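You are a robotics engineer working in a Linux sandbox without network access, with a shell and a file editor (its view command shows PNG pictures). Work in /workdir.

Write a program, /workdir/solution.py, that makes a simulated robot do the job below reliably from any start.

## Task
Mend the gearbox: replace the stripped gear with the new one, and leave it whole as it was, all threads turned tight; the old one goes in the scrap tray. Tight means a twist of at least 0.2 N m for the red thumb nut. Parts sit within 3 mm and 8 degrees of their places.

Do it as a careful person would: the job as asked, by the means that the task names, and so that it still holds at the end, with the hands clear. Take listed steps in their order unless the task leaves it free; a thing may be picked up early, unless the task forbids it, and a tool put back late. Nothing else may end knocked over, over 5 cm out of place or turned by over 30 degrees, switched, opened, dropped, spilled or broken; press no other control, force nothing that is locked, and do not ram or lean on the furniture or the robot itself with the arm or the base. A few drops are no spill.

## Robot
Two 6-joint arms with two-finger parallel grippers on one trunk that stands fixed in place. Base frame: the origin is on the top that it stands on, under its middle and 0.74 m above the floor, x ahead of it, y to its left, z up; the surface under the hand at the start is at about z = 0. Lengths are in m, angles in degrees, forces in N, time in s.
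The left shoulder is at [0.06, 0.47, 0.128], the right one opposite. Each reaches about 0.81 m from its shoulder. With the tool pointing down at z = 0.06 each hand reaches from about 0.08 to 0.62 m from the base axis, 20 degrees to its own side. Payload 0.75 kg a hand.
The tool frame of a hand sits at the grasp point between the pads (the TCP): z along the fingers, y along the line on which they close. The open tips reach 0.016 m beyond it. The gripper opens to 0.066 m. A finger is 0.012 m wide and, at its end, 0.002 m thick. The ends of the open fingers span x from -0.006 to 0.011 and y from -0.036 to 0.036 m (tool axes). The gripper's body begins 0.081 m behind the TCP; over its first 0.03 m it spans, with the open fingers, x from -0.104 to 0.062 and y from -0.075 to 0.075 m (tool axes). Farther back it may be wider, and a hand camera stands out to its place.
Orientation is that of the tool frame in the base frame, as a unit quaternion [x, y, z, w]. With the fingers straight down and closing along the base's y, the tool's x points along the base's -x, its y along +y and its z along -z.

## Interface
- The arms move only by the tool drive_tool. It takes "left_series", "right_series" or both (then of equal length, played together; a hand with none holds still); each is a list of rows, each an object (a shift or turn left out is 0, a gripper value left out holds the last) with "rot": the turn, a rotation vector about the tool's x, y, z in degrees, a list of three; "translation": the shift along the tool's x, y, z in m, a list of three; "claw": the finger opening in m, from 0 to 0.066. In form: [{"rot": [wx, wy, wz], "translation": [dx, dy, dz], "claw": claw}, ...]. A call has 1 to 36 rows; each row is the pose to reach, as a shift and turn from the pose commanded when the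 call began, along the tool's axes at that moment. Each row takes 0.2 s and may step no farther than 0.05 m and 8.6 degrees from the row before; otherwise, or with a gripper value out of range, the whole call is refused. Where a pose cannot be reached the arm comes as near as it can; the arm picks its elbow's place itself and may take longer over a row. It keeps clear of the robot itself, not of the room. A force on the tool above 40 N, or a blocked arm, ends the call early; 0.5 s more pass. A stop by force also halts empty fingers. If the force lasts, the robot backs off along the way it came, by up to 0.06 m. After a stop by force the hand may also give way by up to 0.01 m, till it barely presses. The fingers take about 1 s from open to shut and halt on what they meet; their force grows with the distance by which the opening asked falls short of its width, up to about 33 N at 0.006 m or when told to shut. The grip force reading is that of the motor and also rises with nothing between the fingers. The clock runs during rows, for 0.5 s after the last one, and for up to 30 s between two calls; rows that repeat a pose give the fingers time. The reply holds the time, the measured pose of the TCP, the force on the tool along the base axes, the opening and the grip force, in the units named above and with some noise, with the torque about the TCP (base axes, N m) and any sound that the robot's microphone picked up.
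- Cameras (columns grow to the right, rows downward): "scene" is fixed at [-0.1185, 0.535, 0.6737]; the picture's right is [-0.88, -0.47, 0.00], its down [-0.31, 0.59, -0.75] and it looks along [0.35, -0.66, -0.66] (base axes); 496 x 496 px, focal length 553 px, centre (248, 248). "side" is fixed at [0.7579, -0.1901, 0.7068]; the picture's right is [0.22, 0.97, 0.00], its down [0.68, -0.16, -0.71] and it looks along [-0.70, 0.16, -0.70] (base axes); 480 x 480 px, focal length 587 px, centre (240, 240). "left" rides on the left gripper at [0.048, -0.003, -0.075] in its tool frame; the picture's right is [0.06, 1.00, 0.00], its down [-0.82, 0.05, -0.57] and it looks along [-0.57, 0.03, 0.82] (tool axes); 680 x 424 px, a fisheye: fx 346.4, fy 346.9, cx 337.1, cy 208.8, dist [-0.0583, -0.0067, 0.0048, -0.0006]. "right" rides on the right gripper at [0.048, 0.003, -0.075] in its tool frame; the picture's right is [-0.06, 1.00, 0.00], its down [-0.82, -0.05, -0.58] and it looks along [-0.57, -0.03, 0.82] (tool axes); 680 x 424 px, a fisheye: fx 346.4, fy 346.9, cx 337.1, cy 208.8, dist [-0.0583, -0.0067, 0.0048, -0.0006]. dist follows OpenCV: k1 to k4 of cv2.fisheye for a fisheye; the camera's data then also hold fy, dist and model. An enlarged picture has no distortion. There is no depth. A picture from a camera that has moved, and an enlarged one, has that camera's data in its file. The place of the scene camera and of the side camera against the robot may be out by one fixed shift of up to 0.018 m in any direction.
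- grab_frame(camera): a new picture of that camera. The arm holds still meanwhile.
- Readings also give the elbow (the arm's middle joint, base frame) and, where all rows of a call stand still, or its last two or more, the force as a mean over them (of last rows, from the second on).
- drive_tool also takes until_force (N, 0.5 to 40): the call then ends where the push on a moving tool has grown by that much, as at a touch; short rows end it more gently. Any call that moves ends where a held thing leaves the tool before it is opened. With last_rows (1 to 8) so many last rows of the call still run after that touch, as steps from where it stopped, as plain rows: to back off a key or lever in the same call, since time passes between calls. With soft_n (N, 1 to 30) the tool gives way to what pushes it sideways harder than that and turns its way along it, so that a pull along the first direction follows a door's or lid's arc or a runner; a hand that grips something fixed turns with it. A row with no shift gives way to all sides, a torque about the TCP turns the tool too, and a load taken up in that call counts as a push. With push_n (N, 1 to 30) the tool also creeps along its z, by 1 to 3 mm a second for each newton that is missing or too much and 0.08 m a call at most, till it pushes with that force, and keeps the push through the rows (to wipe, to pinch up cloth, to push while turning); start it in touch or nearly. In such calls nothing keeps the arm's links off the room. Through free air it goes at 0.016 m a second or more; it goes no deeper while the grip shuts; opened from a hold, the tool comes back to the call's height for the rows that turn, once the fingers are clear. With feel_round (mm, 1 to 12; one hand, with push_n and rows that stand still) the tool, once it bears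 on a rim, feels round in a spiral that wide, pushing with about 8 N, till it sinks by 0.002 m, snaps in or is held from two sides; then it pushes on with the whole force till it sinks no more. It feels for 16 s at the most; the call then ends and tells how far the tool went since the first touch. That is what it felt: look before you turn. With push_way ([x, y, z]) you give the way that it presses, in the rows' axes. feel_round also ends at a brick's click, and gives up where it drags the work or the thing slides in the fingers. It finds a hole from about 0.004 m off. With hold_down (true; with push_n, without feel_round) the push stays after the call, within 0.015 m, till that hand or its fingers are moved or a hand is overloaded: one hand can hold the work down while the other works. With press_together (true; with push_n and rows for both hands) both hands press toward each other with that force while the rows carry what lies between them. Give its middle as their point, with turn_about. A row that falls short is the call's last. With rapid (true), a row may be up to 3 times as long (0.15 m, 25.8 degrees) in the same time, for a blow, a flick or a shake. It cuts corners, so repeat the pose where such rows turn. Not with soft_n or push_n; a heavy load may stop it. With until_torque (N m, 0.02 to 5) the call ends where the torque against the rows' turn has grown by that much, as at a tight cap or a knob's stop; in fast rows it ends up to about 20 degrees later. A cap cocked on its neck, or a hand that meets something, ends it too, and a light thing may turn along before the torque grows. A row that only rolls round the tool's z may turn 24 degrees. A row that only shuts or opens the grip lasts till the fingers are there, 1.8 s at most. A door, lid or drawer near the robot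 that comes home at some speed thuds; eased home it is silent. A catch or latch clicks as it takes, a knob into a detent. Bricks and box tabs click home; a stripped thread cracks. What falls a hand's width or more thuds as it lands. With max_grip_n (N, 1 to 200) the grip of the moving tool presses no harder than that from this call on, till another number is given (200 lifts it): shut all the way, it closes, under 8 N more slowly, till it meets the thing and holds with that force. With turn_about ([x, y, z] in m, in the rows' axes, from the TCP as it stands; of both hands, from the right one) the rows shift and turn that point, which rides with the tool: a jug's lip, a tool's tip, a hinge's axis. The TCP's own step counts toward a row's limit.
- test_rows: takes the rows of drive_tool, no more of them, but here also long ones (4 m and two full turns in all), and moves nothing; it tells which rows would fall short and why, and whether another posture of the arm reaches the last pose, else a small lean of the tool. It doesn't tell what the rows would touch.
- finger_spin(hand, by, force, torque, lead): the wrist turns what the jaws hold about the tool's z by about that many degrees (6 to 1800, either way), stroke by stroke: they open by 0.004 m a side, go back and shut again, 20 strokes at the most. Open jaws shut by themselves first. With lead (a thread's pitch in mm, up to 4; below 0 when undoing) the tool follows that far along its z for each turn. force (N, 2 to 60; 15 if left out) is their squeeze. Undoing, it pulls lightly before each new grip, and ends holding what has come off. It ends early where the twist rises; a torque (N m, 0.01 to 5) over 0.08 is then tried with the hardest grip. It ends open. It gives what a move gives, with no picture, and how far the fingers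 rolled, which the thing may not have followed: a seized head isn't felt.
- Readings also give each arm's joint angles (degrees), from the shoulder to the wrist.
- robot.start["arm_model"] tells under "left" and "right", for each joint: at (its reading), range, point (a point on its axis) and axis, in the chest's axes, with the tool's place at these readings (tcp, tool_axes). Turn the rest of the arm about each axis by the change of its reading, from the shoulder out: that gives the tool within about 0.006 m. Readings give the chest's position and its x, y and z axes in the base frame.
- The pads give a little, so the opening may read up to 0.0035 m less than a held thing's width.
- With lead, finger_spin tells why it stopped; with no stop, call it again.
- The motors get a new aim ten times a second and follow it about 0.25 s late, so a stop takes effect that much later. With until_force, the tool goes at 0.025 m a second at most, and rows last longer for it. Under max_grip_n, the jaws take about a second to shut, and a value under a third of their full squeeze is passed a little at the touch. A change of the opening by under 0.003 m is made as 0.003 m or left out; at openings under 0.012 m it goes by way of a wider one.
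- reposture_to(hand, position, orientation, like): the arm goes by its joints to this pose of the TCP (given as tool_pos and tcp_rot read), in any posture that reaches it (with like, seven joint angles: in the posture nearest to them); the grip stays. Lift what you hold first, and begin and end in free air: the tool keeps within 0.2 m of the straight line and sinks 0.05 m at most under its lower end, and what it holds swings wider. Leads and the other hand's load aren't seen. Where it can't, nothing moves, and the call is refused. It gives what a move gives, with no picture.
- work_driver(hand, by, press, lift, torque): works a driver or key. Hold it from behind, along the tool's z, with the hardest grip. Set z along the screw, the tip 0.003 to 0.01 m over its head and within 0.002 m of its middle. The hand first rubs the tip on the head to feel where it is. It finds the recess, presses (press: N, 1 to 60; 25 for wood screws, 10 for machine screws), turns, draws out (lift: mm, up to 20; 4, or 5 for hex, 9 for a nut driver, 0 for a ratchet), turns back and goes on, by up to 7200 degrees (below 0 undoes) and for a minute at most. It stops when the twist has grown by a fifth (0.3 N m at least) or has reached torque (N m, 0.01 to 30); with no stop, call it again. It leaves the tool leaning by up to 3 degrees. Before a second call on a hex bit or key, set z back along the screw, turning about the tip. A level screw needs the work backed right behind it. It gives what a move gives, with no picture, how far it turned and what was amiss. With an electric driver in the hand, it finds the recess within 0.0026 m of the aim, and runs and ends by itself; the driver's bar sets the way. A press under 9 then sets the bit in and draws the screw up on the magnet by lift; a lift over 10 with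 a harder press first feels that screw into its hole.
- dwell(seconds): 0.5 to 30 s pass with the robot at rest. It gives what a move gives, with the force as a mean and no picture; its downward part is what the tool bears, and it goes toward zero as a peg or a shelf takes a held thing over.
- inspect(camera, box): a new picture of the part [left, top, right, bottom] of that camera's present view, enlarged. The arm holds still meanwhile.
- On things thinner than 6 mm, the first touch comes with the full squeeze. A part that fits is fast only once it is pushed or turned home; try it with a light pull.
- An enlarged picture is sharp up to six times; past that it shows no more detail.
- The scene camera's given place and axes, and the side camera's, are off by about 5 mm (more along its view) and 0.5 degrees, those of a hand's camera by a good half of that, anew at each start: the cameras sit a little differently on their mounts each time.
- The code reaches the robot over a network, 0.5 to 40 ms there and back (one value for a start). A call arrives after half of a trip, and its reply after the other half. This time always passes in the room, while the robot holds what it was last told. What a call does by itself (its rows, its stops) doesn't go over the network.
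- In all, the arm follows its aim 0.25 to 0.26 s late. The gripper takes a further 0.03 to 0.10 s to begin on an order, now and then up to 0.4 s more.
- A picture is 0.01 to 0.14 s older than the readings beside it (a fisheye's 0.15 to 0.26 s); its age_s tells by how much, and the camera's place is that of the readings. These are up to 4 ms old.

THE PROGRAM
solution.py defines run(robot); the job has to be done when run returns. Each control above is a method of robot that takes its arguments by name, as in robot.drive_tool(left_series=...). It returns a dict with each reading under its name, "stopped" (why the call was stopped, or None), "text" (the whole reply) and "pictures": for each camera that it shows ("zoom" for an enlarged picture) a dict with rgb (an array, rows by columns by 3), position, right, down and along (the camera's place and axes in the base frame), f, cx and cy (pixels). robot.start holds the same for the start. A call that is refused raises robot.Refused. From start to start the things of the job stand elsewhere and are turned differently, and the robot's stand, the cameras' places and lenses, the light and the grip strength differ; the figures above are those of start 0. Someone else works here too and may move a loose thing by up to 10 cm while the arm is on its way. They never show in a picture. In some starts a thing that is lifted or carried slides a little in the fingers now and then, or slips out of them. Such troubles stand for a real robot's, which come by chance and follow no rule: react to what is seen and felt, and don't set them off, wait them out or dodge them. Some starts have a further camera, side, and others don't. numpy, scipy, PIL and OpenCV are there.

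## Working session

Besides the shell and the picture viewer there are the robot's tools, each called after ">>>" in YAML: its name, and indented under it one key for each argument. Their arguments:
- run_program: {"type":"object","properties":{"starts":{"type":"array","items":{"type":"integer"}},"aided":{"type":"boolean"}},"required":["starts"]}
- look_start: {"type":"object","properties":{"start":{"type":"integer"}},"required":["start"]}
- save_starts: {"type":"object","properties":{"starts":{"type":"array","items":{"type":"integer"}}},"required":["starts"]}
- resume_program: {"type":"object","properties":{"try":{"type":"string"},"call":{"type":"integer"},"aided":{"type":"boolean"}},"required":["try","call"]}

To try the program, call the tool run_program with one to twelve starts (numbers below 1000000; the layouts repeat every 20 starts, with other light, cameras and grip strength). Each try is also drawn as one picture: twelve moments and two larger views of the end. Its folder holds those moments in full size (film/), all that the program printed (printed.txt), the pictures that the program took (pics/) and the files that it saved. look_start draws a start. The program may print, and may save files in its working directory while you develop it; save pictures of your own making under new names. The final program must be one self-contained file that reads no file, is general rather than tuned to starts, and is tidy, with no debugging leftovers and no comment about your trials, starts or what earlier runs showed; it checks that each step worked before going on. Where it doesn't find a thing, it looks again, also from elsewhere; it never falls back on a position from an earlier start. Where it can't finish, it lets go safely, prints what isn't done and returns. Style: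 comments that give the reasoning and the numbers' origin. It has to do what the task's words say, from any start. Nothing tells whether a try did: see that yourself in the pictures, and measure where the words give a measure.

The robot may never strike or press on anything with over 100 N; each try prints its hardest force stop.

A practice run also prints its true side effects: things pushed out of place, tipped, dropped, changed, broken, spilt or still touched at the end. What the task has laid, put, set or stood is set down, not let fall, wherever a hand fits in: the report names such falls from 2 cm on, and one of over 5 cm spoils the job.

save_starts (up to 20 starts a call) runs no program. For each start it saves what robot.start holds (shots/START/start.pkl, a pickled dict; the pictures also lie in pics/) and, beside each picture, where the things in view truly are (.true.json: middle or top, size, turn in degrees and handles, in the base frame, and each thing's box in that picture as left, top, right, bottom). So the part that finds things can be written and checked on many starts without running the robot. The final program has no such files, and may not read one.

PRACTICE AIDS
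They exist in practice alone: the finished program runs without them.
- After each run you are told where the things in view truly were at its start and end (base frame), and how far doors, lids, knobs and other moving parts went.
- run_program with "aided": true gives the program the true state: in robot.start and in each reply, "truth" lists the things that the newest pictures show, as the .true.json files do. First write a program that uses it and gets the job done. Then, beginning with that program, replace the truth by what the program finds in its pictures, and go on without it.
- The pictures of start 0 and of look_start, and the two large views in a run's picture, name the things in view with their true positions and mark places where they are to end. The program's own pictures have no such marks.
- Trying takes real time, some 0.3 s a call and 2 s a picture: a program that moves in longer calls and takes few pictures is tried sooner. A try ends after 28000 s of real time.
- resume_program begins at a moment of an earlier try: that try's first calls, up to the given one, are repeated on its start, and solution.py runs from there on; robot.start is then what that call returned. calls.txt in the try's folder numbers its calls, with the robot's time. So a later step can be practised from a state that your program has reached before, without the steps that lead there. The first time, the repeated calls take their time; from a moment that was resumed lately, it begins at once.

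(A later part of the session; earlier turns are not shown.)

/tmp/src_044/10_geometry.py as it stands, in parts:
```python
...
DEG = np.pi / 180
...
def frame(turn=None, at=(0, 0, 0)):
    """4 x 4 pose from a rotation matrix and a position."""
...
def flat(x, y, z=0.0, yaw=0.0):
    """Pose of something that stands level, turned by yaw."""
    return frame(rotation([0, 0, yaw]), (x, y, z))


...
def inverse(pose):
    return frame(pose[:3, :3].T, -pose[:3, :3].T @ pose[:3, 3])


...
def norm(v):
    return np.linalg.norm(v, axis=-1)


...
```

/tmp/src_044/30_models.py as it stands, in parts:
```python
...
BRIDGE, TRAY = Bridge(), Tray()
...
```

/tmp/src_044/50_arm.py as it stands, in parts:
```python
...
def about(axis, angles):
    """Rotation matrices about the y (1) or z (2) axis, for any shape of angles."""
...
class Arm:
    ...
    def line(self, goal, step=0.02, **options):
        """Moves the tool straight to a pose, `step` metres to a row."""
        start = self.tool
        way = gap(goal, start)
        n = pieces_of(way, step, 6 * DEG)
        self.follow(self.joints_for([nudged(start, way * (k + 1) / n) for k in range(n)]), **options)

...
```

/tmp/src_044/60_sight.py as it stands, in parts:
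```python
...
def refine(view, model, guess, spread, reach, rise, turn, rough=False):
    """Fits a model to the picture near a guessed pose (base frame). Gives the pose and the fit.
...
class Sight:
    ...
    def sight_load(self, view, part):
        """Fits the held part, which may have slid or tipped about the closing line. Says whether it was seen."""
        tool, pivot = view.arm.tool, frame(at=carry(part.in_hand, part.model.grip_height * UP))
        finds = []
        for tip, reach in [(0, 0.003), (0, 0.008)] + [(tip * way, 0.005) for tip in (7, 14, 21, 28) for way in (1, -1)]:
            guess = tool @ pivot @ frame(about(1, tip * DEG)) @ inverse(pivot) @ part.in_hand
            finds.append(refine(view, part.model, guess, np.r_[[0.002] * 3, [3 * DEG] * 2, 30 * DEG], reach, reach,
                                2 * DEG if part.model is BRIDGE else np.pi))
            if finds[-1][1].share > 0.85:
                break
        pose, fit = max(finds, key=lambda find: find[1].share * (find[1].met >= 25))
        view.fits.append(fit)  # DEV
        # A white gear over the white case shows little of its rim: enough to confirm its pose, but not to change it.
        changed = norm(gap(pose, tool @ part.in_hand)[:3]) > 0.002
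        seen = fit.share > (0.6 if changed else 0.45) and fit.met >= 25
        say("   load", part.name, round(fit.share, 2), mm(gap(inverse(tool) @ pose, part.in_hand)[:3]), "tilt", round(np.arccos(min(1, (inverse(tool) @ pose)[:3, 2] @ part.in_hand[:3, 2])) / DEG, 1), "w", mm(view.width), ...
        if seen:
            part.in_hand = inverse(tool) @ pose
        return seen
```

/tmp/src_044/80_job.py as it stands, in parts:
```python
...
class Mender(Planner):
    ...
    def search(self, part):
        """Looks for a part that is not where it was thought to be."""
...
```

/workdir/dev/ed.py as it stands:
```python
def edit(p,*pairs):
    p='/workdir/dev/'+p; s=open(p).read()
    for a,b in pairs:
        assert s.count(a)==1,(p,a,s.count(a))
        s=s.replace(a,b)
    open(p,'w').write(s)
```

```bash
cd /workdir/dev; sed -n 1,330p src/80_job.py
```

```text
# ---------------------------------------------------------------- the job

# A nut runs 6.2 turns, at 1 mm each, between the thread's start and the bridge.
THREAD_TURNS, THREAD_START = 6.2, BRIDGE_TOP + 0.006
# The twist to reach, over the joints' friction: well above the 0.2 N m asked, and below the 0.55 at which pads slip.
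TIGHT = 0.34
TRIES = 8  # for each step; one fall can use up three or four of them
SURE = 0.8  # a fallen part counts as found when the shares of its outline that pictures show add up to this


class Mender(Planner):
    """The steps of the job. Each checks its result and raises Trouble where it failed."""

    def __init__(self, robot):
        super().__init__(robot)
        self.robot, self.resting = robot, set()
        self.steps = self.plan_steps()

    # ------------------------------------------------------------ moving and looking

    def travel(self, arm, goal, opening=None):
        """Takes a hand to a pose, after the other has made room."""
        for other in self.arms:
            if other is not arm:
                self.rest(other)
        self.resting.discard(arm)
        self.cross(arm, goal, opening)

    def cross(self, arm, goal, opening):
        # Until the bench is mapped, the hands stay as high as they began.
        way = self.way_to(arm, goal, opening, HEADROOM if self.found else 0.22)
        if way is None:
            self.bad_poses.append(goal)
            raise Trouble(f"there is no free way for the {arm.side} hand")
        up, across, down = way
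        if norm(up[-1] - up[0]) > DEG:
            arm.follow(up[1:], touching=True, rest=0)
            self.check(arm)
        if not arm.aim_known:
            arm.restate_aim()
        claw = None if opening is None or abs(opening - arm.width) < 0.002 else opening
        arm.follow(np.vstack([across[1:], down[1:]]), claw=claw)
        if not arm.stopped and norm(gap(goal, arm.tool)[:3]) > 0.015:
            arm.aim_known, arm.stopped = False, "fell short of its place"
        self.check(arm)

    def rest(self, arm):
        """Parks a hand straight ahead of its shoulder, out of the other's reach."""
        if arm not in self.resting:
            self.cross(arm, frame(hand_turn(0), arm.chain.shoulder + (0.2, -0.03 * arm.sign, 0.13)), None)
            self.resting.add(arm)

    def check(self, arm):
        """Raises Trouble if the hand has lost its load or its last move was cut short."""
        load = self.load(arm)
        if load and arm.width < load.model.across - 0.006:  # the pads alone give by up to 3.5 mm
            # The fingers may have shut on the bare shaft, and would lift the case by it.
            arm.grip(load.model.across + SPARE_OPENING)
            load.lose(arm.tool[:2, 3])
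            raise Trouble(f"the {load.name} slipped out of the fingers")
        if arm.stopped:
            self.bad_poses.append(arm.goal)
            raise Trouble(f"the {arm.side} hand {arm.stopped}")

    def look(self, arm):
        """Takes a picture and updates the load's pose in the fingers, the calibration and the map from it."""
        view, load = arm.picture(), self.load(arm)
        self.check(arm)
        if load:
            upright = load.in_hand[:3, 2]
            view.load_seen = self.sight_load(view, load)
            if upright @ load.in_hand[:3, 2] < np.cos(4 * DEG):
                raise Trouble(f"the {load.name} has tipped in the fingers")  # the hand needs another pose for it
            for solid in load.model.solids:
                view.hide(carry(self.pose_of(load), skin([solid])), 3 if view.load_seen else 20)
        view.gearbox_seen = self.sight_gearbox(view)
        self.ground.take_in(view)
        return view

    def overlook(self, arm, side=0.21):
        """Poses high up whose pictures together cover this arm's half of the bench, each a strip above the fingers."""
        for lean in (-14, 5, 24):  # the wrist stays put, 0.49 m up, so the hand passes over the leaflet
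            turn = hand_turn(0, lean * DEG)
            yield frame(turn, (0.2, side * arm.sign, 0.49) + arm.chain.hand * turn[:, 2])

    # ------------------------------------------------------------ finding things

    def survey(self):
        """Finds the gearbox, calibrates both arms on it, maps the bench and finds the tray and the new gear."""
        views = []
        for side in (0.21, 0.15, 0.3):
            for arm in self.arms:
                for pose in self.overlook(arm, side):
                    self.cross(arm, pose, 0.066)
                    views.append(arm.picture())
                    self.sight_fingers(views[-1])
            for view in views:
                self.place_camera(view)
            if self.discover_gearbox(views):
                break
        else:
            raise Trouble("the gearbox was not found")
        for view in views:
            self.place_camera(view)
            self.sight_gearbox(view) or self.discover_gearbox([view])
        self.map_bench(views)
        for arm in self.arms:
            sightings = 0
            for distance, yaw in ((0.25, 0), (0.19, 60), (0.19, -60), (0.22, 30), (0.22, -30)):
                pose = self.vantage(arm, carry(self.gearbox(), (0, 0.03 * arm.sign, 0.03)), distance, yaw * DEG)
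                if pose is not None and sightings < 3:
                    self.travel(arm, pose)
                    views.append(arm.picture())
                    self.sight_fingers(views[-1])
                    sightings += self.sight_gearbox(views[-1]) or self.discover_gearbox(views[-1:])
            if not sightings:
                raise Trouble(f"the {arm.side} camera does not make out the gearbox")
        self.map_bench(views)

    def map_bench(self, views):
        self.ground.forget()
        for view in views:
            self.place_camera(view)
            self.ground.take_in(view)
        for part in (self.tray, self.new):
            finds = [find for view in views for find in self.suspects(view, part) if find.score > 0.45]
            part.pose = max(finds, key=lambda find: find.score).pose if finds else None
        self.map_heights()

    def map_heights(self):
        plans = [(pose, TRAY.plan if solids is TRAY.solids else solids) for pose, solids in self.bodies()]
        self.ground.raise_unknown(plans)

    def nearest_first(self, point):
        return sorted(self.arms, key=lambda arm: norm(arm.chain.shoulder - point))

    def look_at(self, point, distance, yaw, lean=5 * DEG):
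        """A picture of a point, by the nearer hand that can take it; None if neither can."""
        for arm in self.nearest_first(point):
            pose = self.vantage(arm, point, distance, yaw, lean)
            if pose is not None:
                return self.look_from(arm, pose)
        return None

    def look_from(self, arm, pose):
        """A picture from that pose, or None if the hand does not get there: a search goes on without it."""
        try:
            self.travel(arm, pose, None if self.load(arm) else 0.066)
            return self.look(arm)
        except Trouble as trouble:
            print(f"Trouble: {trouble}.")
            return None

    def wide_views(self, point):
        """Pictures of a place from three sides, then of the whole bench."""
        yield from filter(None, (self.look_at(point, 0.3, yaw * DEG) for yaw in (0, 90, -90)))
        for arm in self.nearest_first(point):
            yield from filter(None, (self.look_from(arm, pose) for pose in self.overlook(arm)))

    def leads(self, part, point):
        """Where a lost part may lie: the likely places as each picture shows them, and at last the doubtful ones."""
        doubtful = []
        for view in self.wide_views(point):
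            finds = self.suspects(view, part, HEIGHTS[:1] if part is self.tray else HEIGHTS)
            yield from (find for find in finds if find.score > 0.6)
            doubtful += finds
        yield from sorted(doubtful, key=lambda find: 2 * norm(find.middle - point) - find.score)[:40]

    def search(self, part):
        """Looks for a part that is not where it was thought to be."""
        point = np.r_[self.gearbox()[:2, 3] if part.near is None else part.near, 0]
        near_seat = part.seat is not None and norm((self.gearbox() @ part.seat)[:2, 3] - point[:2]) < 0.08
        if near_seat and self.find_on_seat(part):
            return
        tried = []
        for lead in self.leads(part, point):
            if part is self.tray:
                part.pose = lead.pose
                return
            if all(norm(np.cross(lead.middle - old.middle, old.sight)) > 0.02 for old in tried):
                if self.examine(part, lead):
                    return
                tried.append(lead)
        raise Trouble(f"the {part.name} was not found")

    def examine(self, part, lead):
        """Looks closely from three sides where a lost part may be. Says whether it is there, and notes how it lies."""
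        kind, finds = part.kind, []
        # The whole bridge shows only when it lies across the picture.
        distance, sides = (0.22, (0, 180, 30)) if kind is BRIDGE else (0.15, (0, 120, -120))
        yaws = list(yaw_of(lead.pose) + np.radians(sides))
        while yaws:
            yaw = yaws.pop(0)
            view = self.look_at(lead.middle, distance, yaw, -25 * DEG)
            match = view and (lead._replace(middle=finds[-1].middle) if finds else self.same_suspect(view, part, lead))
            lead, find = match or lead, match and self.sight_fallen(view, part, match)
            if find:
                if not finds and find.score < SURE:
                    yaws += [yaw + 30 * DEG, yaw - 30 * DEG]  # a wheel on edge shows its face to one side only
                finds.append(find)
        agree = lambda a, b: norm(a.middle - b.middle) < 0.01 and a.pose[:3, 2] @ b.pose[:3, 2] > np.cos(15 * DEG)
        support = lambda group: sum(find.score for find in group)
        group = max(([b for b in finds if agree(a, b)] for a in finds), key=support, default=[])
        if support(group) < SURE:
            return False
        # A picture tells a place three times as well across its line of sight as along it.
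        weights = [np.eye(3) - 0.9 * np.outer(find.sight, find.sight) for find in group]
        middle = np.linalg.solve(sum(weights), sum(weight @ find.middle for weight, find in zip(weights, group)))
        pose = frame(max(group, key=lambda find: find.score).pose[:3, :3], middle) @ flat(0, 0, -kind.height / 2)
        part.upturned = tilt_of(pose) > 100 * DEG
        part.pose = levelled(turned_over(kind, pose) if part.upturned else pose)
        part.askew = part.upturned or tilt_of(part.pose) > DEG
        if tilt_of(part.pose) < DEG and part.pose[2, 3] < 0.003:
            part.pose[2, 3] = 0  # it lies flat on the mat
        return True

    def find_on_seat(self, part):
        """A part that slips out over its shaft or stud slides back down it."""
        view = self.look_at((self.gearbox() @ part.seat)[:3, 3], 0.14, 0)
        if view:
            part.seated = True
            part.seated = self.sight_part(view, part, 0.002, 0.008) is not None
        return part.seated

    def mislay(self, part):
        part.lose(self.pose_of(part)[:2, 3])
        raise Trouble(f"the {part.name} is not where it was")

    # ------------------------------------------------------------ taking and putting

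    def clear_height(self, part):
        """How far over its grip the hand is clear of a part and of the pin that it sits on."""
        return max(part.model.height + 0.02, (part.kind.pin_top + 0.01 - part.seat[2, 3]) * part.seated)

    def take(self, part, goals):
        """Picks a part up, with a grip that suits where it is to go."""
        plan = self.choose_grip(part, goals(part)) or self.choose_grip(part, self.parking_sites(part))
        if plan is None:
            self.bad_poses.clear()
            self.map_heights()  # later pictures may have shown free mat that was hidden at first
            if tilt_of(self.pose_of(part)) > 60 * DEG:  # on edge, it may be easier to get at from its other face
                part.pose, part.upturned = turned_over(part.kind, part.pose), not part.upturned
            raise Trouble(f"no hand can take the {part.name}")
        (arm, tool), model, planned = plan, part.model, self.pose_of(part)
        opening = model.across + SPARE_OPENING
        self.travel(arm, backed(tool, self.clear_height(part)), opening)
        pose = self.sight_part(self.look(arm), part, *((0.002, 0.008) if part.seated else (0.010, 0)))
        if pose is None:
            self.mislay(part)
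        if not part.seated:
            part.pose = pose
        twist = wrapped(yaw_of(pose) - yaw_of(planned)) if model is BRIDGE else 0
        if abs(twist) > 10 * DEG:
            raise Trouble("the bridge lies the other way round")
        tool = flat(*pose[:3, 3], twist) @ flat(*-planned[:3, 3]) @ tool
        above = backed(tool, model.height - model.tip_height + 0.004)
        arm.line(above, 0.01)
        arm.settle(above, 0.0012)
        if not arm.stopped:
            arm.line(tool, 0.005, touching=True)
        if norm(gap(tool, arm.tool)[:3]) < 0.005:
            arm.settle(tool, 0.001, 4)
        if arm.stopped or norm(gap(tool, arm.tool)[:3]) > 0.003:
            self.bad_poses.append(tool)
            raise Trouble(f"the fingers do not get down round the {part.name}")
        arm.grip(0)
        if abs(arm.width - model.across) > 0.003:
            arm.grip(opening)
            self.bad_poses.append(tool)
            raise Trouble(f"the fingers missed the {part.name}")
        was_seated = part.seated
        self.hold(arm, part, pose)
        if was_seated:
            self.draw_off(part)

    def hold(self, arm, part, pose):
        """Notes that the fingers have shut on a part at that pose. The pads square it up between them."""
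        closing, axis = arm.tool[:3, 1], pose[:3, 2]
        pose = nudged(pose, np.r_[0, 0, 0, np.cross(closing, axis) * (closing @ axis)])
        part.hand, part.seated, part.in_hand = arm, False, inverse(arm.tool) @ pose

    def hand_over(self, part):
        """Rights a held part that is upside down: the other hand takes it by its far face."""
        giver, kind = part.hand, part.kind
        taker = next(arm for arm in self.arms if arm is not giver)
        plan = self.choose_meeting(part, taker)
        if plan is None:
            self.set_down(part, self.parking_sites)
            raise Trouble(f"the {part.name} cannot be handed over with this grip")
        (offer, grip), opening = plan, kind.across + SPARE_OPENING
        self.travel(giver, offer)
        self.sight_load(giver.picture(), part)
        pose = turned_over(kind, self.pose_of(part))
        self.resting.discard(taker)
        self.cross(taker, pose @ grip @ frame(at=-STAND_OFF * UP), opening)
        for distance in (0.025, 0):
            view = taker.picture()
            pose = self.sight_offered(view, kind, pose)
            if pose is None:
                break
            goal = pose @ grip @ frame(at=-distance * UP)
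            taker.line(goal, 0.006)
            taker.settle(goal, 0.0012)
            if taker.stopped or norm(gap(goal, taker.tool)[:3]) > 0.003:
                break
        else:
            taker.grip(0)
        if abs(taker.width - kind.across) > 0.003:
            taker.grip(opening)
            taker.line(taker.tool @ frame(at=-STAND_OFF * UP), 0.01, touching=True)
            self.bad_poses.append(offer)
            raise Trouble(f"the {taker.side} hand did not get hold of the {part.name}")
        giver.grip(part.model.across + SPARE_OPENING)
        part.upturned = False
        self.hold(taker, part, label_ahead(view, pose) if kind is BRIDGE else pose)
        giver.line(giver.tool @ frame(at=-STAND_OFF * UP), 0.01, touching=True)

    def draw_off(self, part):
        """Lifts a part off its shaft or studs, after a light pull has shown that it is free."""
        arm, start = part.hand, part.hand.tool
        arm.line(raised(start, 0.006 + 2 * arm.give()), 0.002, touching=True)
        self.check(arm)
        if arm.tool[2, 3] - start[2, 3] < 0.003:
            arm.line(start, 0.003, touching=True)
            self.let_go(part, True)
            raise Trouble(f"the {part.name} is still fast")
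        arm.line(raised(start, part.model.pin_top + 0.008 - part.seat[2, 3]), 0.004, touching=True, rest=0)
        self.check(arm)
```

```bash
cd /workdir/dev; sed -n 330,610p src/80_job.py
```

```text
        self.check(arm)

    def lower(self, part, over, bottom):
        """Leads the held part down until it stands, pushing harder only where it sticks. Gives its height.

        over(height) is the tool's pose with the part's underside at that height.
        """
        arm, pushes = part.hand, 1
        height = lambda: self.pose_of(part)[2, 3]
        arm.line(over(bottom + 0.001), 0.004, touching=True)
        for _ in range(8):
            self.check(arm)
            if arm.force[2] > 25:  # more than the joints' friction accounts for
                break
            before, give = height(), arm.give()
            arm.line(over(before - pushes * give), 0.002, touching=True, rest=1)
            if before - height() < 0.35 * give:
                pushes += 1
                if height() < bottom + 0.0015 or pushes > 3:
                    break
        self.check(arm)
        say("   lowered", mm(height() - bottom), arm.force)  # DEV
        return height()

    def let_go(self, part, seated):
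        """Opens the fingers and lifts them clear."""
        arm, pose = part.hand, self.pose_of(part)
        arm.grip(part.model.across + SPARE_OPENING)
        part.hand, part.seated, part.pose, part.askew = None, seated, flat(*pose[:3, 3], yaw_of(pose)), part.upturned
        arm.line(raised(arm.tool, self.clear_height(part)), 0.008, touching=True)

    def set_down(self, part, goals):
        """Stands the held part on the mat or in the tray."""
        arm, site = part.hand, self.choose_site(part, goals(part))
        if site is None:
            self.bad_poses.clear()
            if goals == self.tray_sites:
                self.set_down(part, self.parking_sites)
            raise Trouble(f"the {part.name} cannot be set down with this grip")
        over = lambda height: raised(site, height - site[2, 3]) @ inverse(part.in_hand)
        self.travel(arm, over(0.1))  # from this high, the camera sees past the load to its place
        view = self.look(arm)
        if goals == self.tray_sites:
            pose = self.sight_part(view, self.tray, 0.012)
            if pose is None:
                self.mislay(self.tray)
            site[:2, 3] += pose[:2, 3] - self.tray.pose[:2, 3]
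            self.tray.pose = flat(*pose[:2, 3], 0, yaw_of(pose))
        elif not self.ground.looks_bare(view, site, part.model):
            self.bad_spots.append(site[:2, 3])
            raise Trouble(f"the place for the {part.name} is taken")
        arm.line(over(site[2, 3] + 0.04), rest=0)
        self.check(arm)
        arm.line(over(site[2, 3] + 0.012), 0.005, touching=True, rest=0)
        self.check(arm)
        if self.lower(part, over, site[2, 3]) > site[2, 3] + 0.005:
            self.bad_spots.append(site[:2, 3])
            raise Trouble(f"something is under the {part.name}")
        self.let_go(part, False)
        part.pose[2, 3] = site[2, 3]
        pose = self.sight_part(self.look(arm), part)
        if pose is None:
            self.mislay(part)
        part.pose = pose

    def put_on(self, part):
        """Threads the held part onto its shaft or studs and leads it down to its seat."""
        arm, model = part.hand, part.model
        site = self.choose_site(part, self.seat_sites(part))
        if site is None:
            self.set_down(part, self.parking_sites)
            raise Trouble(f"the {part.name} needs another grip")
        local = inverse(self.gearbox()) @ site
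        over = lambda height: self.gearbox() @ raised(local, height - local[2, 3]) @ inverse(part.in_hand)
        self.travel(arm, over(model.pin_top + 0.012))
        for _ in range(5):
            view = self.look(arm)
            if view.load_seen:
                arm.line(over(model.pin_top + 0.003), 0.005)
                arm.settle(over(model.pin_top + 0.003), 0.0007)
                self.check(arm)
                # The chamfers lead the part in from about 2.5 mm off. If it stands on the pin's end, it stays high.
                arm.line(over(model.pin_top - 0.003 - 2 * arm.give()), 0.002, touching=True)
                self.check(arm)
                say("   caught", mm(self.pose_of(part)[2, 3] - model.pin_top), arm.force, view.gearbox_seen)  # DEV
                if self.pose_of(part)[2, 3] < model.pin_top - 0.0035:
                    break
            arm.line(over(model.pin_top + 0.008), 0.004)
        else:
            self.set_down(part, self.parking_sites)
            raise Trouble(f"the {part.name} does not go on")
        bottom = THREAD_START if model is NUT else local[2, 3]
        if self.lower(part, over, bottom) > bottom + 0.008:
            self.bad_poses.append(arm.tool)
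            arm.line(over(model.pin_top + 0.008), 0.004, touching=True)
            raise Trouble(f"the {part.name} sticks on its way down")
        self.let_go(part, True)
        pose = self.sight_part(self.look(arm), part, 0.002, 0.008)
        if pose is None:
            self.mislay(part)
        if pose[2, 3] > bottom + 0.003:
            raise Trouble(f"the {part.name} is not down on its seat")

    def bring(self, part, goals):
        """Takes a part from wherever it is and puts it on one of the goals."""
        if goals == self.tray_sites and self.tray.pose is None:
            self.search(self.tray)
        if self.pose_of(part) is None:
            self.search(part)
            if part.seated and goals == self.seat_sites:
                return
        if part.askew and goals != self.tray_sites:
            # A grip taken at a slant or in the air is too rough for threading, so the part first stands on the mat.
            if not part.hand:
                self.take(part, self.parking_sites)
            if part.upturned:
                self.hand_over(part)
            self.set_down(part, self.parking_sites)
            if goals == self.parking_sites:
                return
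        if not part.hand:
            self.take(part, goals)
        if goals == self.seat_sites:
            self.put_on(part)
        else:
            self.set_down(part, goals)

    # ------------------------------------------------------------ the thumb nuts

    def straddle(self, nut):
        """Brings the open fingers round a nut. Gives the arm, its poses through a stroke, and the nut's height."""
        arm, tools = self.choose_strokes(nut)
        planned, middle = self.gearbox(), len(tools) // 2
        self.travel(arm, raised(tools[middle], 0.03), NUT.across + SPARE_OPENING)
        pose = self.sight_part(self.look(arm), nut, 0.002, 0.008)
        if pose is None:
            self.mislay(nut)
        tools = self.gearbox() @ inverse(planned) @ tools
        arm.line(raised(tools[middle], 0.02), 0.01)
        arm.settle(raised(tools[middle], 0.02), 0.0012)
        arm.line(tools[middle], 0.005)
        arm.settle(tools[middle])
        self.check(arm)
        self.belief.loosen("case", [0.0005, 0.0005, 0.2 * DEG])  # the twist will shift the case between its blocks
        return arm, tools, pose[2, 3]

    def swing(self, arm, tools, holding):
        """Turns the hand about the stud through these poses, holding the nut or open, and checks that it stayed on."""
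        width = NUT.across + SPARE_OPENING * (not holding)
        claw = None if abs(arm.width - width) < 0.004 else 0 if holding else width
        path = arm.joints_for(tools)
        if tilt_of(tools[0] @ frame(hand_turn(0))) < 1.5 * DEG:
            # An upright hand only rolls, which may go three times as fast.
            # While open, it first makes good what the thread has dragged it along.
            stand = (arm.q if holding or norm(gap(tools[-1], arm.tool)[:3]) < 0.0015 else path[-1])[:5]
            path = [np.r_[stand, roll] for roll in (arm.q[5], path[-1, 5])]
        arm.follow(path, touching=holding, rest=int(not holding), claw=claw)
        if not holding and norm(gap(tools[-1], arm.tool)[:3]) > 0.003:
            arm.settle(tools[-1], 0.0015, 3)
        self.check(arm)
        if abs(arm.width - width) > 0.003 or norm(gap(tools[-1], arm.tool)[:3]) > 0.006:
            self.leave_nut(arm)
            raise Trouble("the fingers came off the nut")

    def leave_nut(self, arm):
        arm.grip(NUT.across + SPARE_OPENING)
        arm.line(raised(arm.tool, 0.03), 0.008, touching=True)

    def take_off(self, nut):
        if nut.seated:
            arm, tools, _ = self.straddle(nut)
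            self.swing(arm, tools[len(tools) // 2::-1], False)
            # Off the thread a nut just spins, so spare turns do no harm.
            for _ in range(int(np.ceil((THREAD_TURNS + 0.8) * len(TURNS) / (len(tools) - 1)))):
                self.swing(arm, tools[1:], True)
                self.swing(arm, tools[-2::-1], False)
            self.leave_nut(arm)
            pose = self.sight_part(self.look(arm), nut, 0.002, 0.008)
            if pose is not None and pose[2, 3] < THREAD_START - 0.003:
                raise Trouble(f"the {nut.name} has not come up its thread")
        self.bring(nut, self.parking_sites)

    def fasten(self, nut):
        free = 0
        if not nut.seated:
            self.bring(nut, self.seat_sites)
            free = THREAD_TURNS - 0.7
        arm, tools, _ = self.straddle(nut)
        self.swing(arm, tools[len(tools) // 2:], False)
        tight = self.screw_down(arm, tools[::-1], free)
        self.leave_nut(arm)
        pose = self.sight_part(self.look(arm), nut, 0.002, 0.008)
        if not tight or pose is None or pose[2, 3] > BRIDGE_TOP + 0.003:
            raise Trouble(f"the {nut.name} is not tight on the bridge")

    def screw_down(self, arm, tools, free):
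        """Turns the nut stroke by stroke, the first `free` turns without a pause. Says whether it got tight."""
        # What the reading shows with the nut running free; a lean brings more joints' friction into it.
        friction = 0.05 + 0.22 * np.sin(tilt_of(tools[0] @ frame(hand_turn(0))))
        last, at, turned, twists = len(tools) - 1, 0, 0, [0]
        while turned < (THREAD_TURNS + 2) * len(TURNS):
            if at == last:
                self.swing(arm, tools[-2::-1], False)
                at = 0
            # On the bridge the twist grows by 0.011 N m a degree: steps of 22
            # degrees cannot overshoot the mark, and steps of 7.5 then find it.
            steps = min(last if turned + last <= free * len(TURNS) else 3 if twists[-1] < 0.1 else 1, last - at)
            self.swing(arm, tools[at + 1:at + 1 + steps], True)
            at, turned = at + steps, turned + steps
            twists.append(arm.torque[2] - friction)
            say("   twist", turned * 7.5, round(twists[-1], 2), mm(arm.width), mm(gap(arm.tool, tools[at])[:3]))  # DEV
            # Either the mark is reached, or the pads slip short of it but above what is asked.
            if twists[-1] > TIGHT and twists[-2] > 0.1 or len(twists) > 8 and np.median(twists[-8:]) > 0.24:
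                return True
        return False

    # ------------------------------------------------------------ the whole

    def withdraw(self):
        for arm in self.arms:
            self.rest(arm)

    def plan_steps(self):
        """The job as (description, action, arguments).

        The gears overlap, so they come off from the top and go back from the bottom.
        """
        stack = [self.bridge, self.output, self.middle]
        return [("find the gearbox", self.survey, ())] \
            + [(f"take the {nut.name} off", self.take_off, (nut,)) for nut in self.nuts] \
            + [(f"take the {part.name} off", self.bring, (part, self.parking_sites)) for part in stack] \
            + [("put the stripped gear in the scrap tray", self.bring, (self.old, self.tray_sites))] \
            + [(f"put the {part.name} on", self.bring, (part, self.seat_sites)) for part in [self.new] + stack[::-1]] \
            + [(f"screw the {nut.name} tight", self.fasten, (nut,)) for nut in self.nuts] \
            + [("draw the hands clear", self.withdraw, ())]

    def persist(self, action, arguments=()):
        """Runs an action, and takes it up again from wherever a mishap leaves it. Says whether it got done."""
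        for _ in range(TRIES):
            try:
                action(*arguments)
                self.bad_poses.clear()
                return True
            except (Trouble, self.robot.Refused) as trouble:
                print(f"Trouble: {trouble}.")
        return False

    def mend(self):
        while self.steps and self.persist(*self.steps[0][1:]):
            self.steps.pop(0)
            self.stage()  # DEV

    def free_hands(self):
        for part in self.parts:
            if part.hand:
                self.set_down(part, self.parking_sites)

    def lay_down(self, part):
        """The last resort for a held part: straight down, 6 mm at a time, until it bears on something."""
        arm, before = part.hand, np.inf
        while before - arm.tool[2, 3] > 0.002:
            before = arm.tool[2, 3]
            arm.line(raised(arm.tool, -0.006), touching=True)
        self.let_go(part, False)

    def give_up(self):
        if not self.persist(self.free_hands):
            for part in self.parts:
                if part.hand:
                    self.persist(self.lay_down, (part,))
        self.persist(self.withdraw)
        print("Not done: " + "; ".join(step[0] for step in self.steps[:-1] or self.steps) + ".")


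def run(robot):
    mender = Mender(robot)
    mender.mend()
    if mender.steps:
        mender.give_up()
    else:
        print("The gearbox has its new gear and is shut tight; the stripped gear is in the scrap tray.")
```

```bash
cd /workdir/dev; cat dbg.py; cat ed.py; grep -n "^def refine" -A42 src/60_sight.py; sed -n 385,412p src/60_sight.py; ls /workdir/runs/044_start148/pics | sed -n 1,200p | tr '\n' ' ' | cut -c1-1500; cat /workdir/runs/044_start148/printed.txt
```

```text
import json,glob,pickle,sys,time
def _src(*names):
    import glob
    return ''.join(open(f).read() for f in sorted(glob.glob('/workdir/dev/src/*.py')) if not names or any(n in f for n in names))
exec(_src())
np.set_printoptions(precision=4,suppress=True,linewidth=200)
def load(f):
    f=f[:-4] if f.endswith('.png') else f
    d=json.load(open(f+'.json')); d['rgb']=cv2.imread(f+'.png')[:,:,::-1].copy(); return d
def draw(view,fit,scale=2,crop=None,gamma=0.7):
    im=(255*(np.clip(view.rgb[:,:,::-1],0,255)/255)**gamma).astype('uint8'); im[view.free==0]//=2
    im=cv2.resize(im,None,fx=scale,fy=scale,interpolation=cv2.INTER_CUBIC)
    for f in (fit if isinstance(fit,list) else [fit]):
        if f is None or not hasattr(f,'debug'): continue
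        for a,v,s,m in zip(*f.debug):
            if s: cv2.circle(im,tuple(((a+.5)*scale*16-8).astype(int)),16,(0,255,0) if v and abs(m)<1.0 else (0,160,255) if v else (0,0,255),-1,cv2.LINE_AA,4)
    if crop: im=im[max(0,int(crop[1]*scale)):int(crop[3]*scale),max(0,int(crop[0]*scale)):int(crop[2]*scale)]
    return np.ascontiguousarray(im)
def montage(ims,cols,out='/tmp/m.png',labels=None):
    h=max(i.shape[0] for i in ims); w=max(i.shape[1] for i in ims)
    ims=[np.pad(i,((0,h-i.shape[0]),(0,w-i.shape[1]),(0,0))) for i in ims]
    for i,l in zip(ims,labels or []): cv2.putText(i,str(l),(5,15),0,0.5,(0,255,255),1)
    while len(ims)%cols: ims.append(ims[0]*0)
    cv2.imwrite(out,np.vstack([np.hstack(ims[i:i+cols]) for i in range(0,len(ims),cols)]))
def ck(path):
    import io
    st=pickle.load(open('/workdir/shots/%d/start.pkl'%(int(path.split('start')[1].split('/')[0])%20),'rb'))
    class U(pickle.Unpickler):
        def persistent_load(s,p): return None if p in('robot','n:','reply') else globals()[p[2:]]
    M=U(open(path,'rb')).load()[1]
    for p in M.parts:
        if 'model' in p.__dict__: p.kind=p.__dict__.pop('model'); p.upturned=False
    return M
def moves(d):
    L=pickle.load(open(d+'/moves.pkl','rb'))
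    ns=[int(l.split()[0]) for l in open(d+'/calls.txt') if 'drive_tool' in l][-len(L):]
    return dict(zip(ns,L))
def say(*a): print(*a)
def mm(v): return (np.asarray(v)*1e3).round(1)
def picfile(d,n):
    vs=sorted(int(f[-7:-4]) for f in glob.glob(d+'/v*.jpg'))
    ps=sorted((f for f in glob.glob(d+'/pics/*.png') if '/000_' not in f),key=lambda f:int(f.split('/')[-1].split('_')[0]))
    return ps[len(ps)-len(vs)+vs.index(n)]
def edit(p,*pairs):
    p='/workdir/dev/'+p; s=open(p).read()
    for a,b in pairs:
        assert s.count(a)==1,(p,a,s.count(a))
        s=s.replace(a,b)
    open(p,'w').write(s)
78:def refine(view, model, guess, spread, reach, rise, turn, rough=False):
79-    """Fits a model to the picture near a guessed pose (base frame). Gives the pose and the fit.
80-
81-    Teeth and lobes repeat, so a scan first finds the right one. The fit, with
82-    the prior `spread` about the guess (in the model's axes), starts from the
83-    scan's best few finds, or from the best of a coarse one if it may be `rough`.
84-    """
85-    grain, tries, reaches = (4.5, 1, (8, 4, 3)) if rough else (2.5, 3, (4, 3, 2))
86-    seen, cov = inverse(view.pose) @ guess, np.diag(np.square(spread))
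87-    fits = [fit_edges(view, [model.edges], lambda x: [seen @ nudged(frame(), x)], np.zeros(6), cov, reaches,
88-                      gap(inverse(guess) @ pose, frame()))
89-            for pose in scan(view, model, guess, reach, rise, turn, grain)[:tries]]
90-    fit = max(fits, key=lambda fit: fit.met, default=Fit(np.zeros(6), None))
91-    return guess @ nudged(frame(), fit.x), fit
92-
93-
94:def refine_tilted(view, model, rough):
95-    """Fits a model whose middle is near a rough pose, at any tilt that a fall may leave it in."""
96-    centre, sink = rough[:3, 3], flat(0, 0, -(model.foot + model.thickness) / 2)
97-    if model is BRIDGE:
98-        # It may lean on the tray or the case by an end or a side.
99-        turns = [rough[:3, :3] @ rotation(tilt) for tilt in DEG * lattice(span(24, 8), span(25, 25), [0])]
100-        reach, rise, turn = 0.01, 0.025, 5 * DEG
101-    else:
102-        # Every axis from which the eye still sees the wheel's face well.
103-        facing = swing_onto(UP, unit(view.pose[:3, 3] - centre))
104-        tilts = DEG * lattice(span(60, 12), span(60, 12), [0])
105-        turns = [facing @ rotation(tilt) for tilt in tilts if norm(tilt) < 64 * DEG]
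106-        reach, rise, turn = 0.007, 0.012, np.pi
107-    spread, merit = np.r_[[0.01] * 3, [8 * DEG] * 2, 30 * DEG], lambda find: find[1].met * find[1].share
108-    finds = [refine(view, model, frame(tilt, centre) @ sink, spread, reach, rise, turn, True) for tilt in turns]
109-    best = sorted(finds, key=merit)[-6:]
110-    return max((refine(view, model, pose, spread, 0.002, 0.004, turn) for pose, _ in best), key=merit)
111-
112-
113-def shows_bore(view, model, pose):
114-    """Whether the picture has the crisp round edge of the bore that only a wheel's top shows."""
115-    edges = Edges([Edges(model.bore).moved(inverse(view.pose) @ pose)])
116-    found, _, valid, _ = seek_edges(view, edges, 3)
117-    return (valid & (norm(found - view.pixels(edges.points)) < 1.5)).mean() > 0.82
118-
119-
120-def labels(view, pose):
121-    """For the bridge's +y end and its other one: 1 if the picture shows the white label there, -1 if blue, else 0."""
122-    at = view.project([carry(pose, BRIDGE.label * (1, end, 1)) for end in (1, -1)])
123-    return view.shows(at).all(1) * np.sign(0.6 - is_blue(view.colours(at)).mean(1))
124-
125-
126-def label_ahead(view, pose):
127-    """The bridge's pose, turned end for end if the picture shows that its label is at the other end."""
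128-    ahead, behind = labels(view, pose)
129-    return pose @ flat(0, 0, 0, np.pi * (behind > ahead))
130-
131-
132-class Ground:
133-    """The bench from above: where pictures showed bare mat, and how high all else may stand."""
134-
135-    CELL = 0.0025
136-
        if kind is BRIDGE:
            marks = labels(view, pose)
            if max(marks) == 0:
                return None  # the end that would tell is hidden
            pose = label_ahead(view, pose) if max(marks) > 0 else turned_over(kind, pose)
        elif not shows_bore(view, kind, pose):
            pose, fit = refine_tilted(view, kind.upturned, rough)
            pose = turned_over(kind, pose)
        view.fits.append(fit)  # DEV
        middle = carry(pose, kind.height / 2 * UP)
        say("   fallen", round(lead.score, 2), round(fit.share, 2), fit.met, mm(middle), "tilt", round(tilt_of(pose) / DEG))  # DEV
        taken = any(norm(carry(self.pose_of(p), kind.height / 2 * UP) - middle) < 0.008 for p in self.others(part))
        sunk = middle[2] < kind.height / 2 - 0.005
        if fit.share < 0.55 or taken or sunk:
            return None
        return Find(fit.share, pose, middle, unit(middle - view.pose[:3, 3]))

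    def sight_offered(self, view, kind, pose):
        """Fits a part that the other hand holds out. With their wrists bent sideways, the hands may differ by 15 mm."""
        found, fit = refine(view, kind, pose, np.r_[[0.005] * 3, [4 * DEG] * 2, 30 * DEG], 0.015, 0.015,
                            6 * DEG if kind is BRIDGE else np.pi)
        view.fits.append(fit)  # DEV
        say("   offered", round(fit.share, 2), fit.met, mm(gap(found, pose)[:3]), "tilt", round(np.arccos(min(1, found[:3, 2] @ pose[:3, 2])) / DEG, 1))  # DEV
        if fit.share < 0.55 or fit.met < 30:
            return None
        # A wheel's turn is kept as it was, since the fit may have gone on by a tooth.
        return found if kind is BRIDGE else frame(swing_onto(pose[:3, 2], found[:3, 2]) @ pose[:3, :3], found[:3, 3])

000_left.json 000_left.png 000_right.json 000_right.png 000_scene.json 000_scene.png 000_side.json 000_side.png 004_left.json 004_left.png 008_left.json 008_left.png 011_left.json 011_left.png 016_right.json 016_right.png 019_right.json 019_right.png 023_right.json 023_right.png 028_left.json 028_left.png 032_left.json 032_left.png 036_left.json 036_left.png 042_right.json 042_right.png 045_right.json 045_right.png 049_right.json 049_right.png 055_left.json 055_left.png 129_left.json 129_left.png 132_left.json 132_left.png 142_left.json 142_left.png 152_left.json 152_left.png 158_right.json 158_right.png 212_right.json 212_right.png 215_right.json 215_right.png 225_right.json 225_right.png 235_right.json 235_right.png 239_right.json 239_right.png 249_right.json 249_right.png 257_right.json 257_right.png 262_right.json 262_right.png 271_right.json 271_right.png 279_right.json 279_right.png 284_right.json 284_right.png 293_right.json 293_right.png 301_right.json 301_right.png 308_left.json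 308_left.png 318_left.json 318_left.png 326_left.json 326_left.png 332_right.json 332_right.png 344_right.json 344_right.png 347_right.json 347_right.png 350_right.json 350_right.png 354_right.json 354_right.png 357_right.json 357_right.png 362_right.json 362_right.png 372_right.json 372_right.png 376_right.json 376_right.png 379_right.json 379_right.png 382_right.json 382_right.png 385_right.json 385_right.png 390_right.json 390_right.png 397_right.json 397_right.png 414_right.json 414_right
Trouble: something is under the new gear.
Trouble: something is under the new gear.
Trouble: the new gear is not where it was.
The gearbox has its new gear and is shut tight; the stripped gear is in the scrap tray.
```

```bash
cd /workdir/dev; cat > /tmp/e.py <<'EOF'
exec(open('/workdir/dev/ed.py').read())
edit('src/60_sight.py',
('''        """Fits the held part, which may have slid or tipped about the closing line. Says whether it was seen."""
''','''        """Fits the held part, which may have slid down or tipped about the closing line. Says whether it was seen."""
'''),
('''        finds = []
        for tip, reach in [(0, 0.003), (0, 0.008)] + [(tip * way, 0.005) for tip in (7, 14, 21, 28) for way in (1, -1)]:
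            guess = tool @ pivot @ frame(about(1, tip * DEG)) @ inverse(pivot) @ part.in_hand
            finds.append(refine(view, part.model, guess, np.r_[[0.002] * 3, [3 * DEG] * 2, 30 * DEG], reach, reach,
                                2 * DEG if part.model is BRIDGE else np.pi))
            if finds[-1][1].share > 0.85:
                break
        pose, fit = max(finds, key=lambda find: find[1].share * (find[1].met >= 25))
''','''        tipped, finds = [(tip * way * DEG, 0, 0.005) for tip in (7, 14, 21, 28) for way in (1, -1)], []
        for tip, slide, reach in [(0, 0, 0.003), (0, 0, 0.008), (0, 0.006, 0.005)] + tipped:
            guess = tool @ pivot @ frame(about(1, tip)) @ inverse(pivot) @ part.in_hand @ flat(0, 0, -slide)
            pose, fit = refine(view, part.model, guess, np.r_[[0.002] * 3, [3 * DEG] * 2, 30 * DEG], reach, reach,
                               2 * DEG if part.model is BRIDGE else np.pi)
            # A guess that starts from a mishap has to fit clearly better to be believed.
            finds.append(((fit.share - 0.1 * bool(tip or slide)) * (fit.met >= 25), pose, fit))
            if max(find[0] for find in finds) > 0.85:
                break
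        _, pose, fit = max(finds, key=lambda find: find[0])
'''))
EOF
python /tmp/e.py; sed -n 413,436p src/60_sight.py; grep -n "load\|^==\|stage" /workdir/runs/045_start148/log.txt | head -40; sed -n '/^33[0-9] /,/^35[0-9] /p' /workdir/runs/044_start148/calls.txt | cut -c1-120 | head -30; cat /workdir/runs/044_start148/pics/344_right.json
```

```text
    def sight_load(self, view, part):
        """Fits the held part, which may have slid down or tipped about the closing line. Says whether it was seen."""
        tool, pivot = view.arm.tool, frame(at=carry(part.in_hand, part.model.grip_height * UP))
        tipped, finds = [(tip * way * DEG, 0, 0.005) for tip in (7, 14, 21, 28) for way in (1, -1)], []
        for tip, slide, reach in [(0, 0, 0.003), (0, 0, 0.008), (0, 0.006, 0.005)] + tipped:
            guess = tool @ pivot @ frame(about(1, tip)) @ inverse(pivot) @ part.in_hand @ flat(0, 0, -slide)
            pose, fit = refine(view, part.model, guess, np.r_[[0.002] * 3, [3 * DEG] * 2, 30 * DEG], reach, reach,
                               2 * DEG if part.model is BRIDGE else np.pi)
            # A guess that starts from a mishap has to fit clearly better to be believed.
            finds.append(((fit.share - 0.1 * bool(tip or slide)) * (fit.met >= 25), pose, fit))
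            if max(find[0] for find in finds) > 0.85:
                break
        _, pose, fit = max(finds, key=lambda find: find[0])
        view.fits.append(fit)  # DEV
        # A white gear over the white case shows little of its rim: enough to confirm its pose, but not to change it.
        changed = norm(gap(pose, tool @ part.in_hand)[:3]) > 0.002
        seen = fit.share > (0.6 if changed else 0.45) and fit.met >= 25
        say("   load", part.name, round(fit.share, 2), mm(gap(inverse(tool) @ pose, part.in_hand)[:3]), "tilt", round(np.arccos(min(1, (inverse(tool) @ pose)[:3, 2] @ part.in_hand[:3, 2])) / DEG, 1), "w", mm(view.width), len(finds))  # DEV
        if seen:
            part.in_hand = inverse(tool) @ pose
        return seen
29:[111 323]    load first nut 0.93 [-0.2  0.1  0.1] tilt 0.1 w 26.0 1
47:[184 576]    load second nut 0.93 [ 0.1 -0.1  0.4] tilt 0.5 w 26.2 1
57:[206 615]    load bridge 0.82 [-0.5  0.2  0.2] tilt 1.3 w 29.5 10
68:[227 668]    load output gear 0.92 [ 0.2 -0.2 -0. ] tilt 0.3 w 19.4 1
79:[248 705]    load middle gear 0.91 [-0.1 -0.1  0.2] tilt 0.2 w 19.6 1
90:[273 753]    load stripped gear 0.91 [-0.   0.1  0.2] tilt 0.4 w 19.8 1
101:[296 795]    load new gear 0.85 [0.1 0.3 0.2] tilt 0.1 w 19.6 1
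113:[317 835]    load middle gear 0.87 [-0.1 -0.1  0.1] tilt 0.2 w 19.8 1
125:[340 871]    load output gear 0.84 [0.7 0.6 0.3] tilt 0.2 w 17.8 10
137:[365 916]    load bridge 0.97 [-0.2 -0.4  0.2] tilt 0.2 w 29.3 1
148:[393 963]    load first nut 0.93 [-0.2 -0.4  0.6] tilt 0.2 w 26.0 1
205:[486 1210]    load second nut 0.86 [0.4 0.2 0.3] tilt 0.9 w 26.4 1
330 857.9 s grab_frame
331 861.8 s drive_tool
332 862.8 s dwell
333 862.8 s grab_frame
334 866.8 s drive_tool
335 867.8 s dwell
336 867.8 s grab_frame
337 872.0 s drive_tool
338 873.6 s drive_tool
339 877.6 s drive_tool
340 878.6 s dwell
341 878.6 s grab_frame
342 883.4 s drive_tool
343 885.3 s drive_tool
344 887.0 s drive_tool
345 889.0 s drive_tool
346 893.1 s drive_tool
347 894.1 s dwell
348 894.1 s grab_frame
349 898.8 s drive_tool
350 900.0 s drive_tool
{"position": [0.238, -0.013, 0.1456], "right": [-0.0693, -0.9975, -0.0124], "down": [-0.2139, 0.0027, 0.9769], "along": [-0.9744, 0.0704, -0.2135], "f": 346.4, "cx": 337.1, "cy": 208.8, "fy": 346.9, "dist": [-0.0583, -0.0067, 0.0048, -0.0006], "model": "fisheye", "age_s": 0.222}
```

```bash
cd /workdir/runs; cat 04[0-5]_start*/log.txt 03[5-9]_start*/log.txt 2>/dev/null | grep "   load" | awk '{print}' > /tmp/loads.txt; wc -l /tmp/loads.txt; python - <<'EOF'
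import re,collections
rows=[]
for l in open('/tmp/loads.txt'):
    m=re.search(r'load (.*?) ([\d.]+) \[(.*?)\] tilt ([\d.]+) w ([\d.]+) (\d+)',l)
    if m: rows.append((m[1],float(m[2]),[float(x) for x in m[3].split()],float(m[4]),int(m[6])))
print(len(rows))
import numpy as np
for n in set(r[0] for r in rows):
    R=[r for r in rows if r[0]==n]
    print(n,len(R),'share pct',np.percentile([r[1] for r in R],[1,5,25,50,90]),'n finds',collections.Counter(r[4] for r in R))
for r in rows:
    if np.linalg.norm(r[2])>2.5 or r[3]>3 or r[1]<0.6: print(r)
EOF
```

```text
507 /tmp/loads.txt
507
new gear 47 share pct [0.5092 0.536  0.85   0.89   0.934 ] n finds Counter({1: 34, 10: 13})
second nut 79 share pct [0.82 0.85 0.89 0.91 0.98] n finds Counter({1: 72, 10: 4, 3: 3})
stripped gear 37 share pct [0.6408 0.668  0.71   0.73   0.868 ] n finds Counter({10: 31, 1: 6})
first nut 80 share pct [0.8179 0.8595 0.9    0.93   0.98  ] n finds Counter({1: 74, 3: 3, 10: 2, 4: 1})
bridge 86 share pct [0.6085 0.7425 0.89   0.93   0.97  ] n finds Counter({1: 68, 10: 17, 2: 1})
middle gear 89 share pct [0.8288 0.84   0.88   0.91   0.96  ] n finds Counter({1: 81, 10: 8})
output gear 89 share pct [0.8376 0.844  0.9    0.93   0.98  ] n finds Counter({1: 82, 10: 5, 6: 1, 3: 1})
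('bridge', 0.91, [-0.7, 0.1, 2.0], 4.2, 2)
('output gear', 0.94, [-4.0, -0.2, -0.3], 16.7, 6)
('new gear', 0.85, [-0.1, -0.4, 3.7], 0.3, 10)
('second nut', 0.89, [1.1, 0.6, -0.1], 4.0, 3)
('middle gear', 0.92, [1.8, 0.2, 3.9], 0.8, 1)
('second nut', 0.91, [0.8, -0.0, 4.7], 2.1, 1)
('bridge', 0.43, [0.1, -0.4, 0.8], 1.7, 10)
('first nut', 0.87, [0.9, -0.0, -0.1], 4.2, 3)
('middle gear', 0.89, [0.1, 1.5, 6.1], 0.4, 1)
('first nut', 0.95, [1.1, -0.5, -0.5], 4.1, 3)
('first nut', 0.94, [1.3, 0.1, -0.8], 4.1, 3)
('bridge', 0.94, [-0.6, -0.3, 2.7], 0.2, 1)
('bridge', 0.92, [-0.3, 0.2, 3.6], 0.6, 1)
('output gear', 0.97, [-0.1, -0.7, 3.3], 0.4, 1)
('second nut', 0.88, [1.0, 0.2, -1.3], 4.3, 3)
('second nut', 0.82, [-1.3, 0.0, 0.8], 5.0, 10)
('middle gear', 0.9, [-0.6, 0.1, 5.1], 0.4, 1)
('output gear', 0.95, [0.2, -0.0, 6.5], 0.1, 1)
('second nut', 0.91, [1.4, 0.6, -0.9], 3.8, 3)
('new gear', 0.59, [-0.5, 0.6, 0.2], 0.2, 10)
('new gear', 0.5, [-0.3, 0.6, 0.1], 0.8, 10)
('new gear', 0.52, [-0.5, 0.6, 0.3], 0.2, 10)
('new gear', 0.55, [-0.5, 0.6, 0.3], 0.2, 10)
('new gear', 0.53, [-0.6, 0.5, 0.3], 0.6, 10)
```

```bash
cd /workdir/dev; cat build.sh final.sh mksab.sh; cat sab.py; cat full.py
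```

```text
#!/bin/bash
# build.sh [experiment.py [checkpoint.pkl]]: sources + experiment -> solution.py
cd /workdir; cat dev/src/*.py > solution.py
if [ -n "$1" ]; then cat dev/hx.py >> solution.py
 if [ -n "$2" ]; then python3 -c "import base64,zlib,sys;print('BLOB=%r'%base64.b64encode(zlib.compress(open('$2','rb').read())).decode())" >> solution.py; else echo "BLOB=None" >> solution.py; fi
 cat $1 >> solution.py; fi
python3 -m py_compile solution.py && rm -rf __pycache__
#!/bin/bash
# final.sh [out]: sources without the DEV lines -> solution.py
cd /workdir; python3 - "$1" <<'PY'
import glob,re,sys
s=''.join(open(f).read() for f in sorted(glob.glob('dev/src/*.py')))
s=''.join(l for l in s.splitlines(True) if not l.rstrip().endswith('# DEV'))
s=re.sub(r'\n{4,}','\n\n\n',s)
open(sys.argv[1] or 'solution.py','w').write(s)
compile(s,'s','exec')
PY
#!/bin/bash
# mksab.sh chance seed [ck]
(echo "CHANCE=$1; SEED=$2"; cat /workdir/dev/sab.py /workdir/dev/full.py) > /tmp/sabfull.py; /workdir/dev/build.sh /tmp/sabfull.py $3
class Sab(Counted):
    """practice only: opens the claw in the course of a crossing"""
    armed=None
    def drive_tool(s,**k):
        key=next(iter(k)); rows=k[key]
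        if s.armed is not None and len(rows)>6:
            n=int(s.armed*(len(rows)-4)); s.armed=None
            rows=[dict(r) for r in rows[:n+3]]; rows[n]['claw']=0.066
            Counted.__getattr__(s,'drive_tool')(**{key:rows})
            out=Counted.__getattr__(s,'drive_tool')(**{key:[{'claw':0.0}]}); out['stopped']='slip'; return out
        return Counted.__getattr__(s,'drive_tool')(**k)
def sabotage(robot,M,say):
    import builtins
    robot.__class__=Sab; done=set()
    rng=np.random.default_rng(SEED+int(1e4*abs(robot.start['left_tool_pos'][0]+robot.start['right_tool_pos'][1])))
    follow=Arm.follow
    def f(a,path,touching=False,**k):
        if not touching and len(path)>5 and M.load(a) and len(M.steps) not in done:
            done.add(len(M.steps))
            if rng.uniform()<CHANCE: robot.armed=rng.uniform(0.1,0.8)
        out=follow(a,path,touching,**k); robot.armed=None; return out
    Arm.follow=f
    ex=Mender.examine
    def examine(s,part,lead):
        ok=ex(s,part,lead)
        name='thumb nut' if part.kind is NUT else part.name
        ts=sorted((t for t in robot.truth if name in t['name'] and 'centre' in t),key=lambda t:norm(np.array(t['centre'][:2])-lead.middle[:2]))
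        m=part.name[:3]+' lead %s'%mm(carry(inverse(s.gearbox()),lead.middle)).round()
        if ts: m+=' true %s t%d'%(mm(carry(inverse(s.gearbox()),ts[0]['centre'])).round(),ts[0]['tilt'])
        if ok: m+=' seen %s t%d %s'%(mm(carry(inverse(s.gearbox())@part.pose,part.model.height/2*UP)).round(),tilt_of(part.pose)/DEG,'UPT'*int(part.upturned))
        say('EXAMINE',m); return ok
    Mender.examine=examine
import sys, traceback, builtins
STOP=globals().get('STOP',0)
def run(robot):
    log=open('log.txt','w',buffering=1)
    if BLOB: robot,M=restore(robot,BLOB)
    else: robot=Counted(robot); M=Mender(robot)
    def say(*a): builtins.print('[%d %.0f]'%(robot.n,robot.clock),*a,file=log)
    def shout(*a): say(*a); builtins.print('[%d]'%robot.n,*a)
    globals()['say']=say; globals()['print']=lambda *a: None if a[0].startswith('Trouble') else say(*a)
    views=[]
    if globals().get('sabotage'): sabotage(robot,M,say)
    def flush(keep=0):
        while len(views)>keep:
            n,v=views.pop(0); cv2.imwrite('v%03d.jpg'%n,draw(v,1.0))
            builtins.print('     v%03d'%n,v.arm.side,[(round(float(f.share),2),f.met) for f in v.fits],file=log)
    pic=Arm.picture
    def picture(a):
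        flush(4 if len(M.steps)==14 else 0); v=pic(a); views.append((robot.n,v)); return v
    Arm.picture=picture
    for name in ('take','set_down','put_on','straddle','search','hand_over'):
        def wrap(name,f):
            def g(s,part,*a,**k):
                flush(); say(name,part.name,part.hand and part.hand.side); return f(s,part,*a,**k)
            g.__name__=name; return g
        setattr(Mender,name,wrap(name,getattr(Mender,name)))
    init=Trouble.__init__
    def tinit(s,m): shout('TROUBLE',m); Exception.__init__(s,m)
    Trouble.__init__=tinit
    class Stop(Exception): pass
    def stage(s):
        flush(); checkpoint(robot,'%02d'%(14-len(s.steps)),s)
        if 14-len(s.steps)==STOP: raise Stop()
    Mender.stage=stage
    t0=time.process_time()
    try:
        M.mend(); builtins.print('DONE' if not M.steps else 'GAVE UP '+M.steps[0][0])
        if M.steps: checkpoint(robot,'end',M); M.give_up()
    except Stop: pass
    except Exception: shout(traceback.format_exc()[-700:]); checkpoint(robot,'end',M)
    flush(); builtins.print('cpu',round(time.process_time()-t0))
    pickle.dump(LOG,open('moves.pkl','wb'))
    g=M.ground; cv2.imwrite('map.png',np.dstack([g.heights*900,g.ever_bare*150,g.now_bare*60])[::-1,::-1].astype('uint8'))
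```

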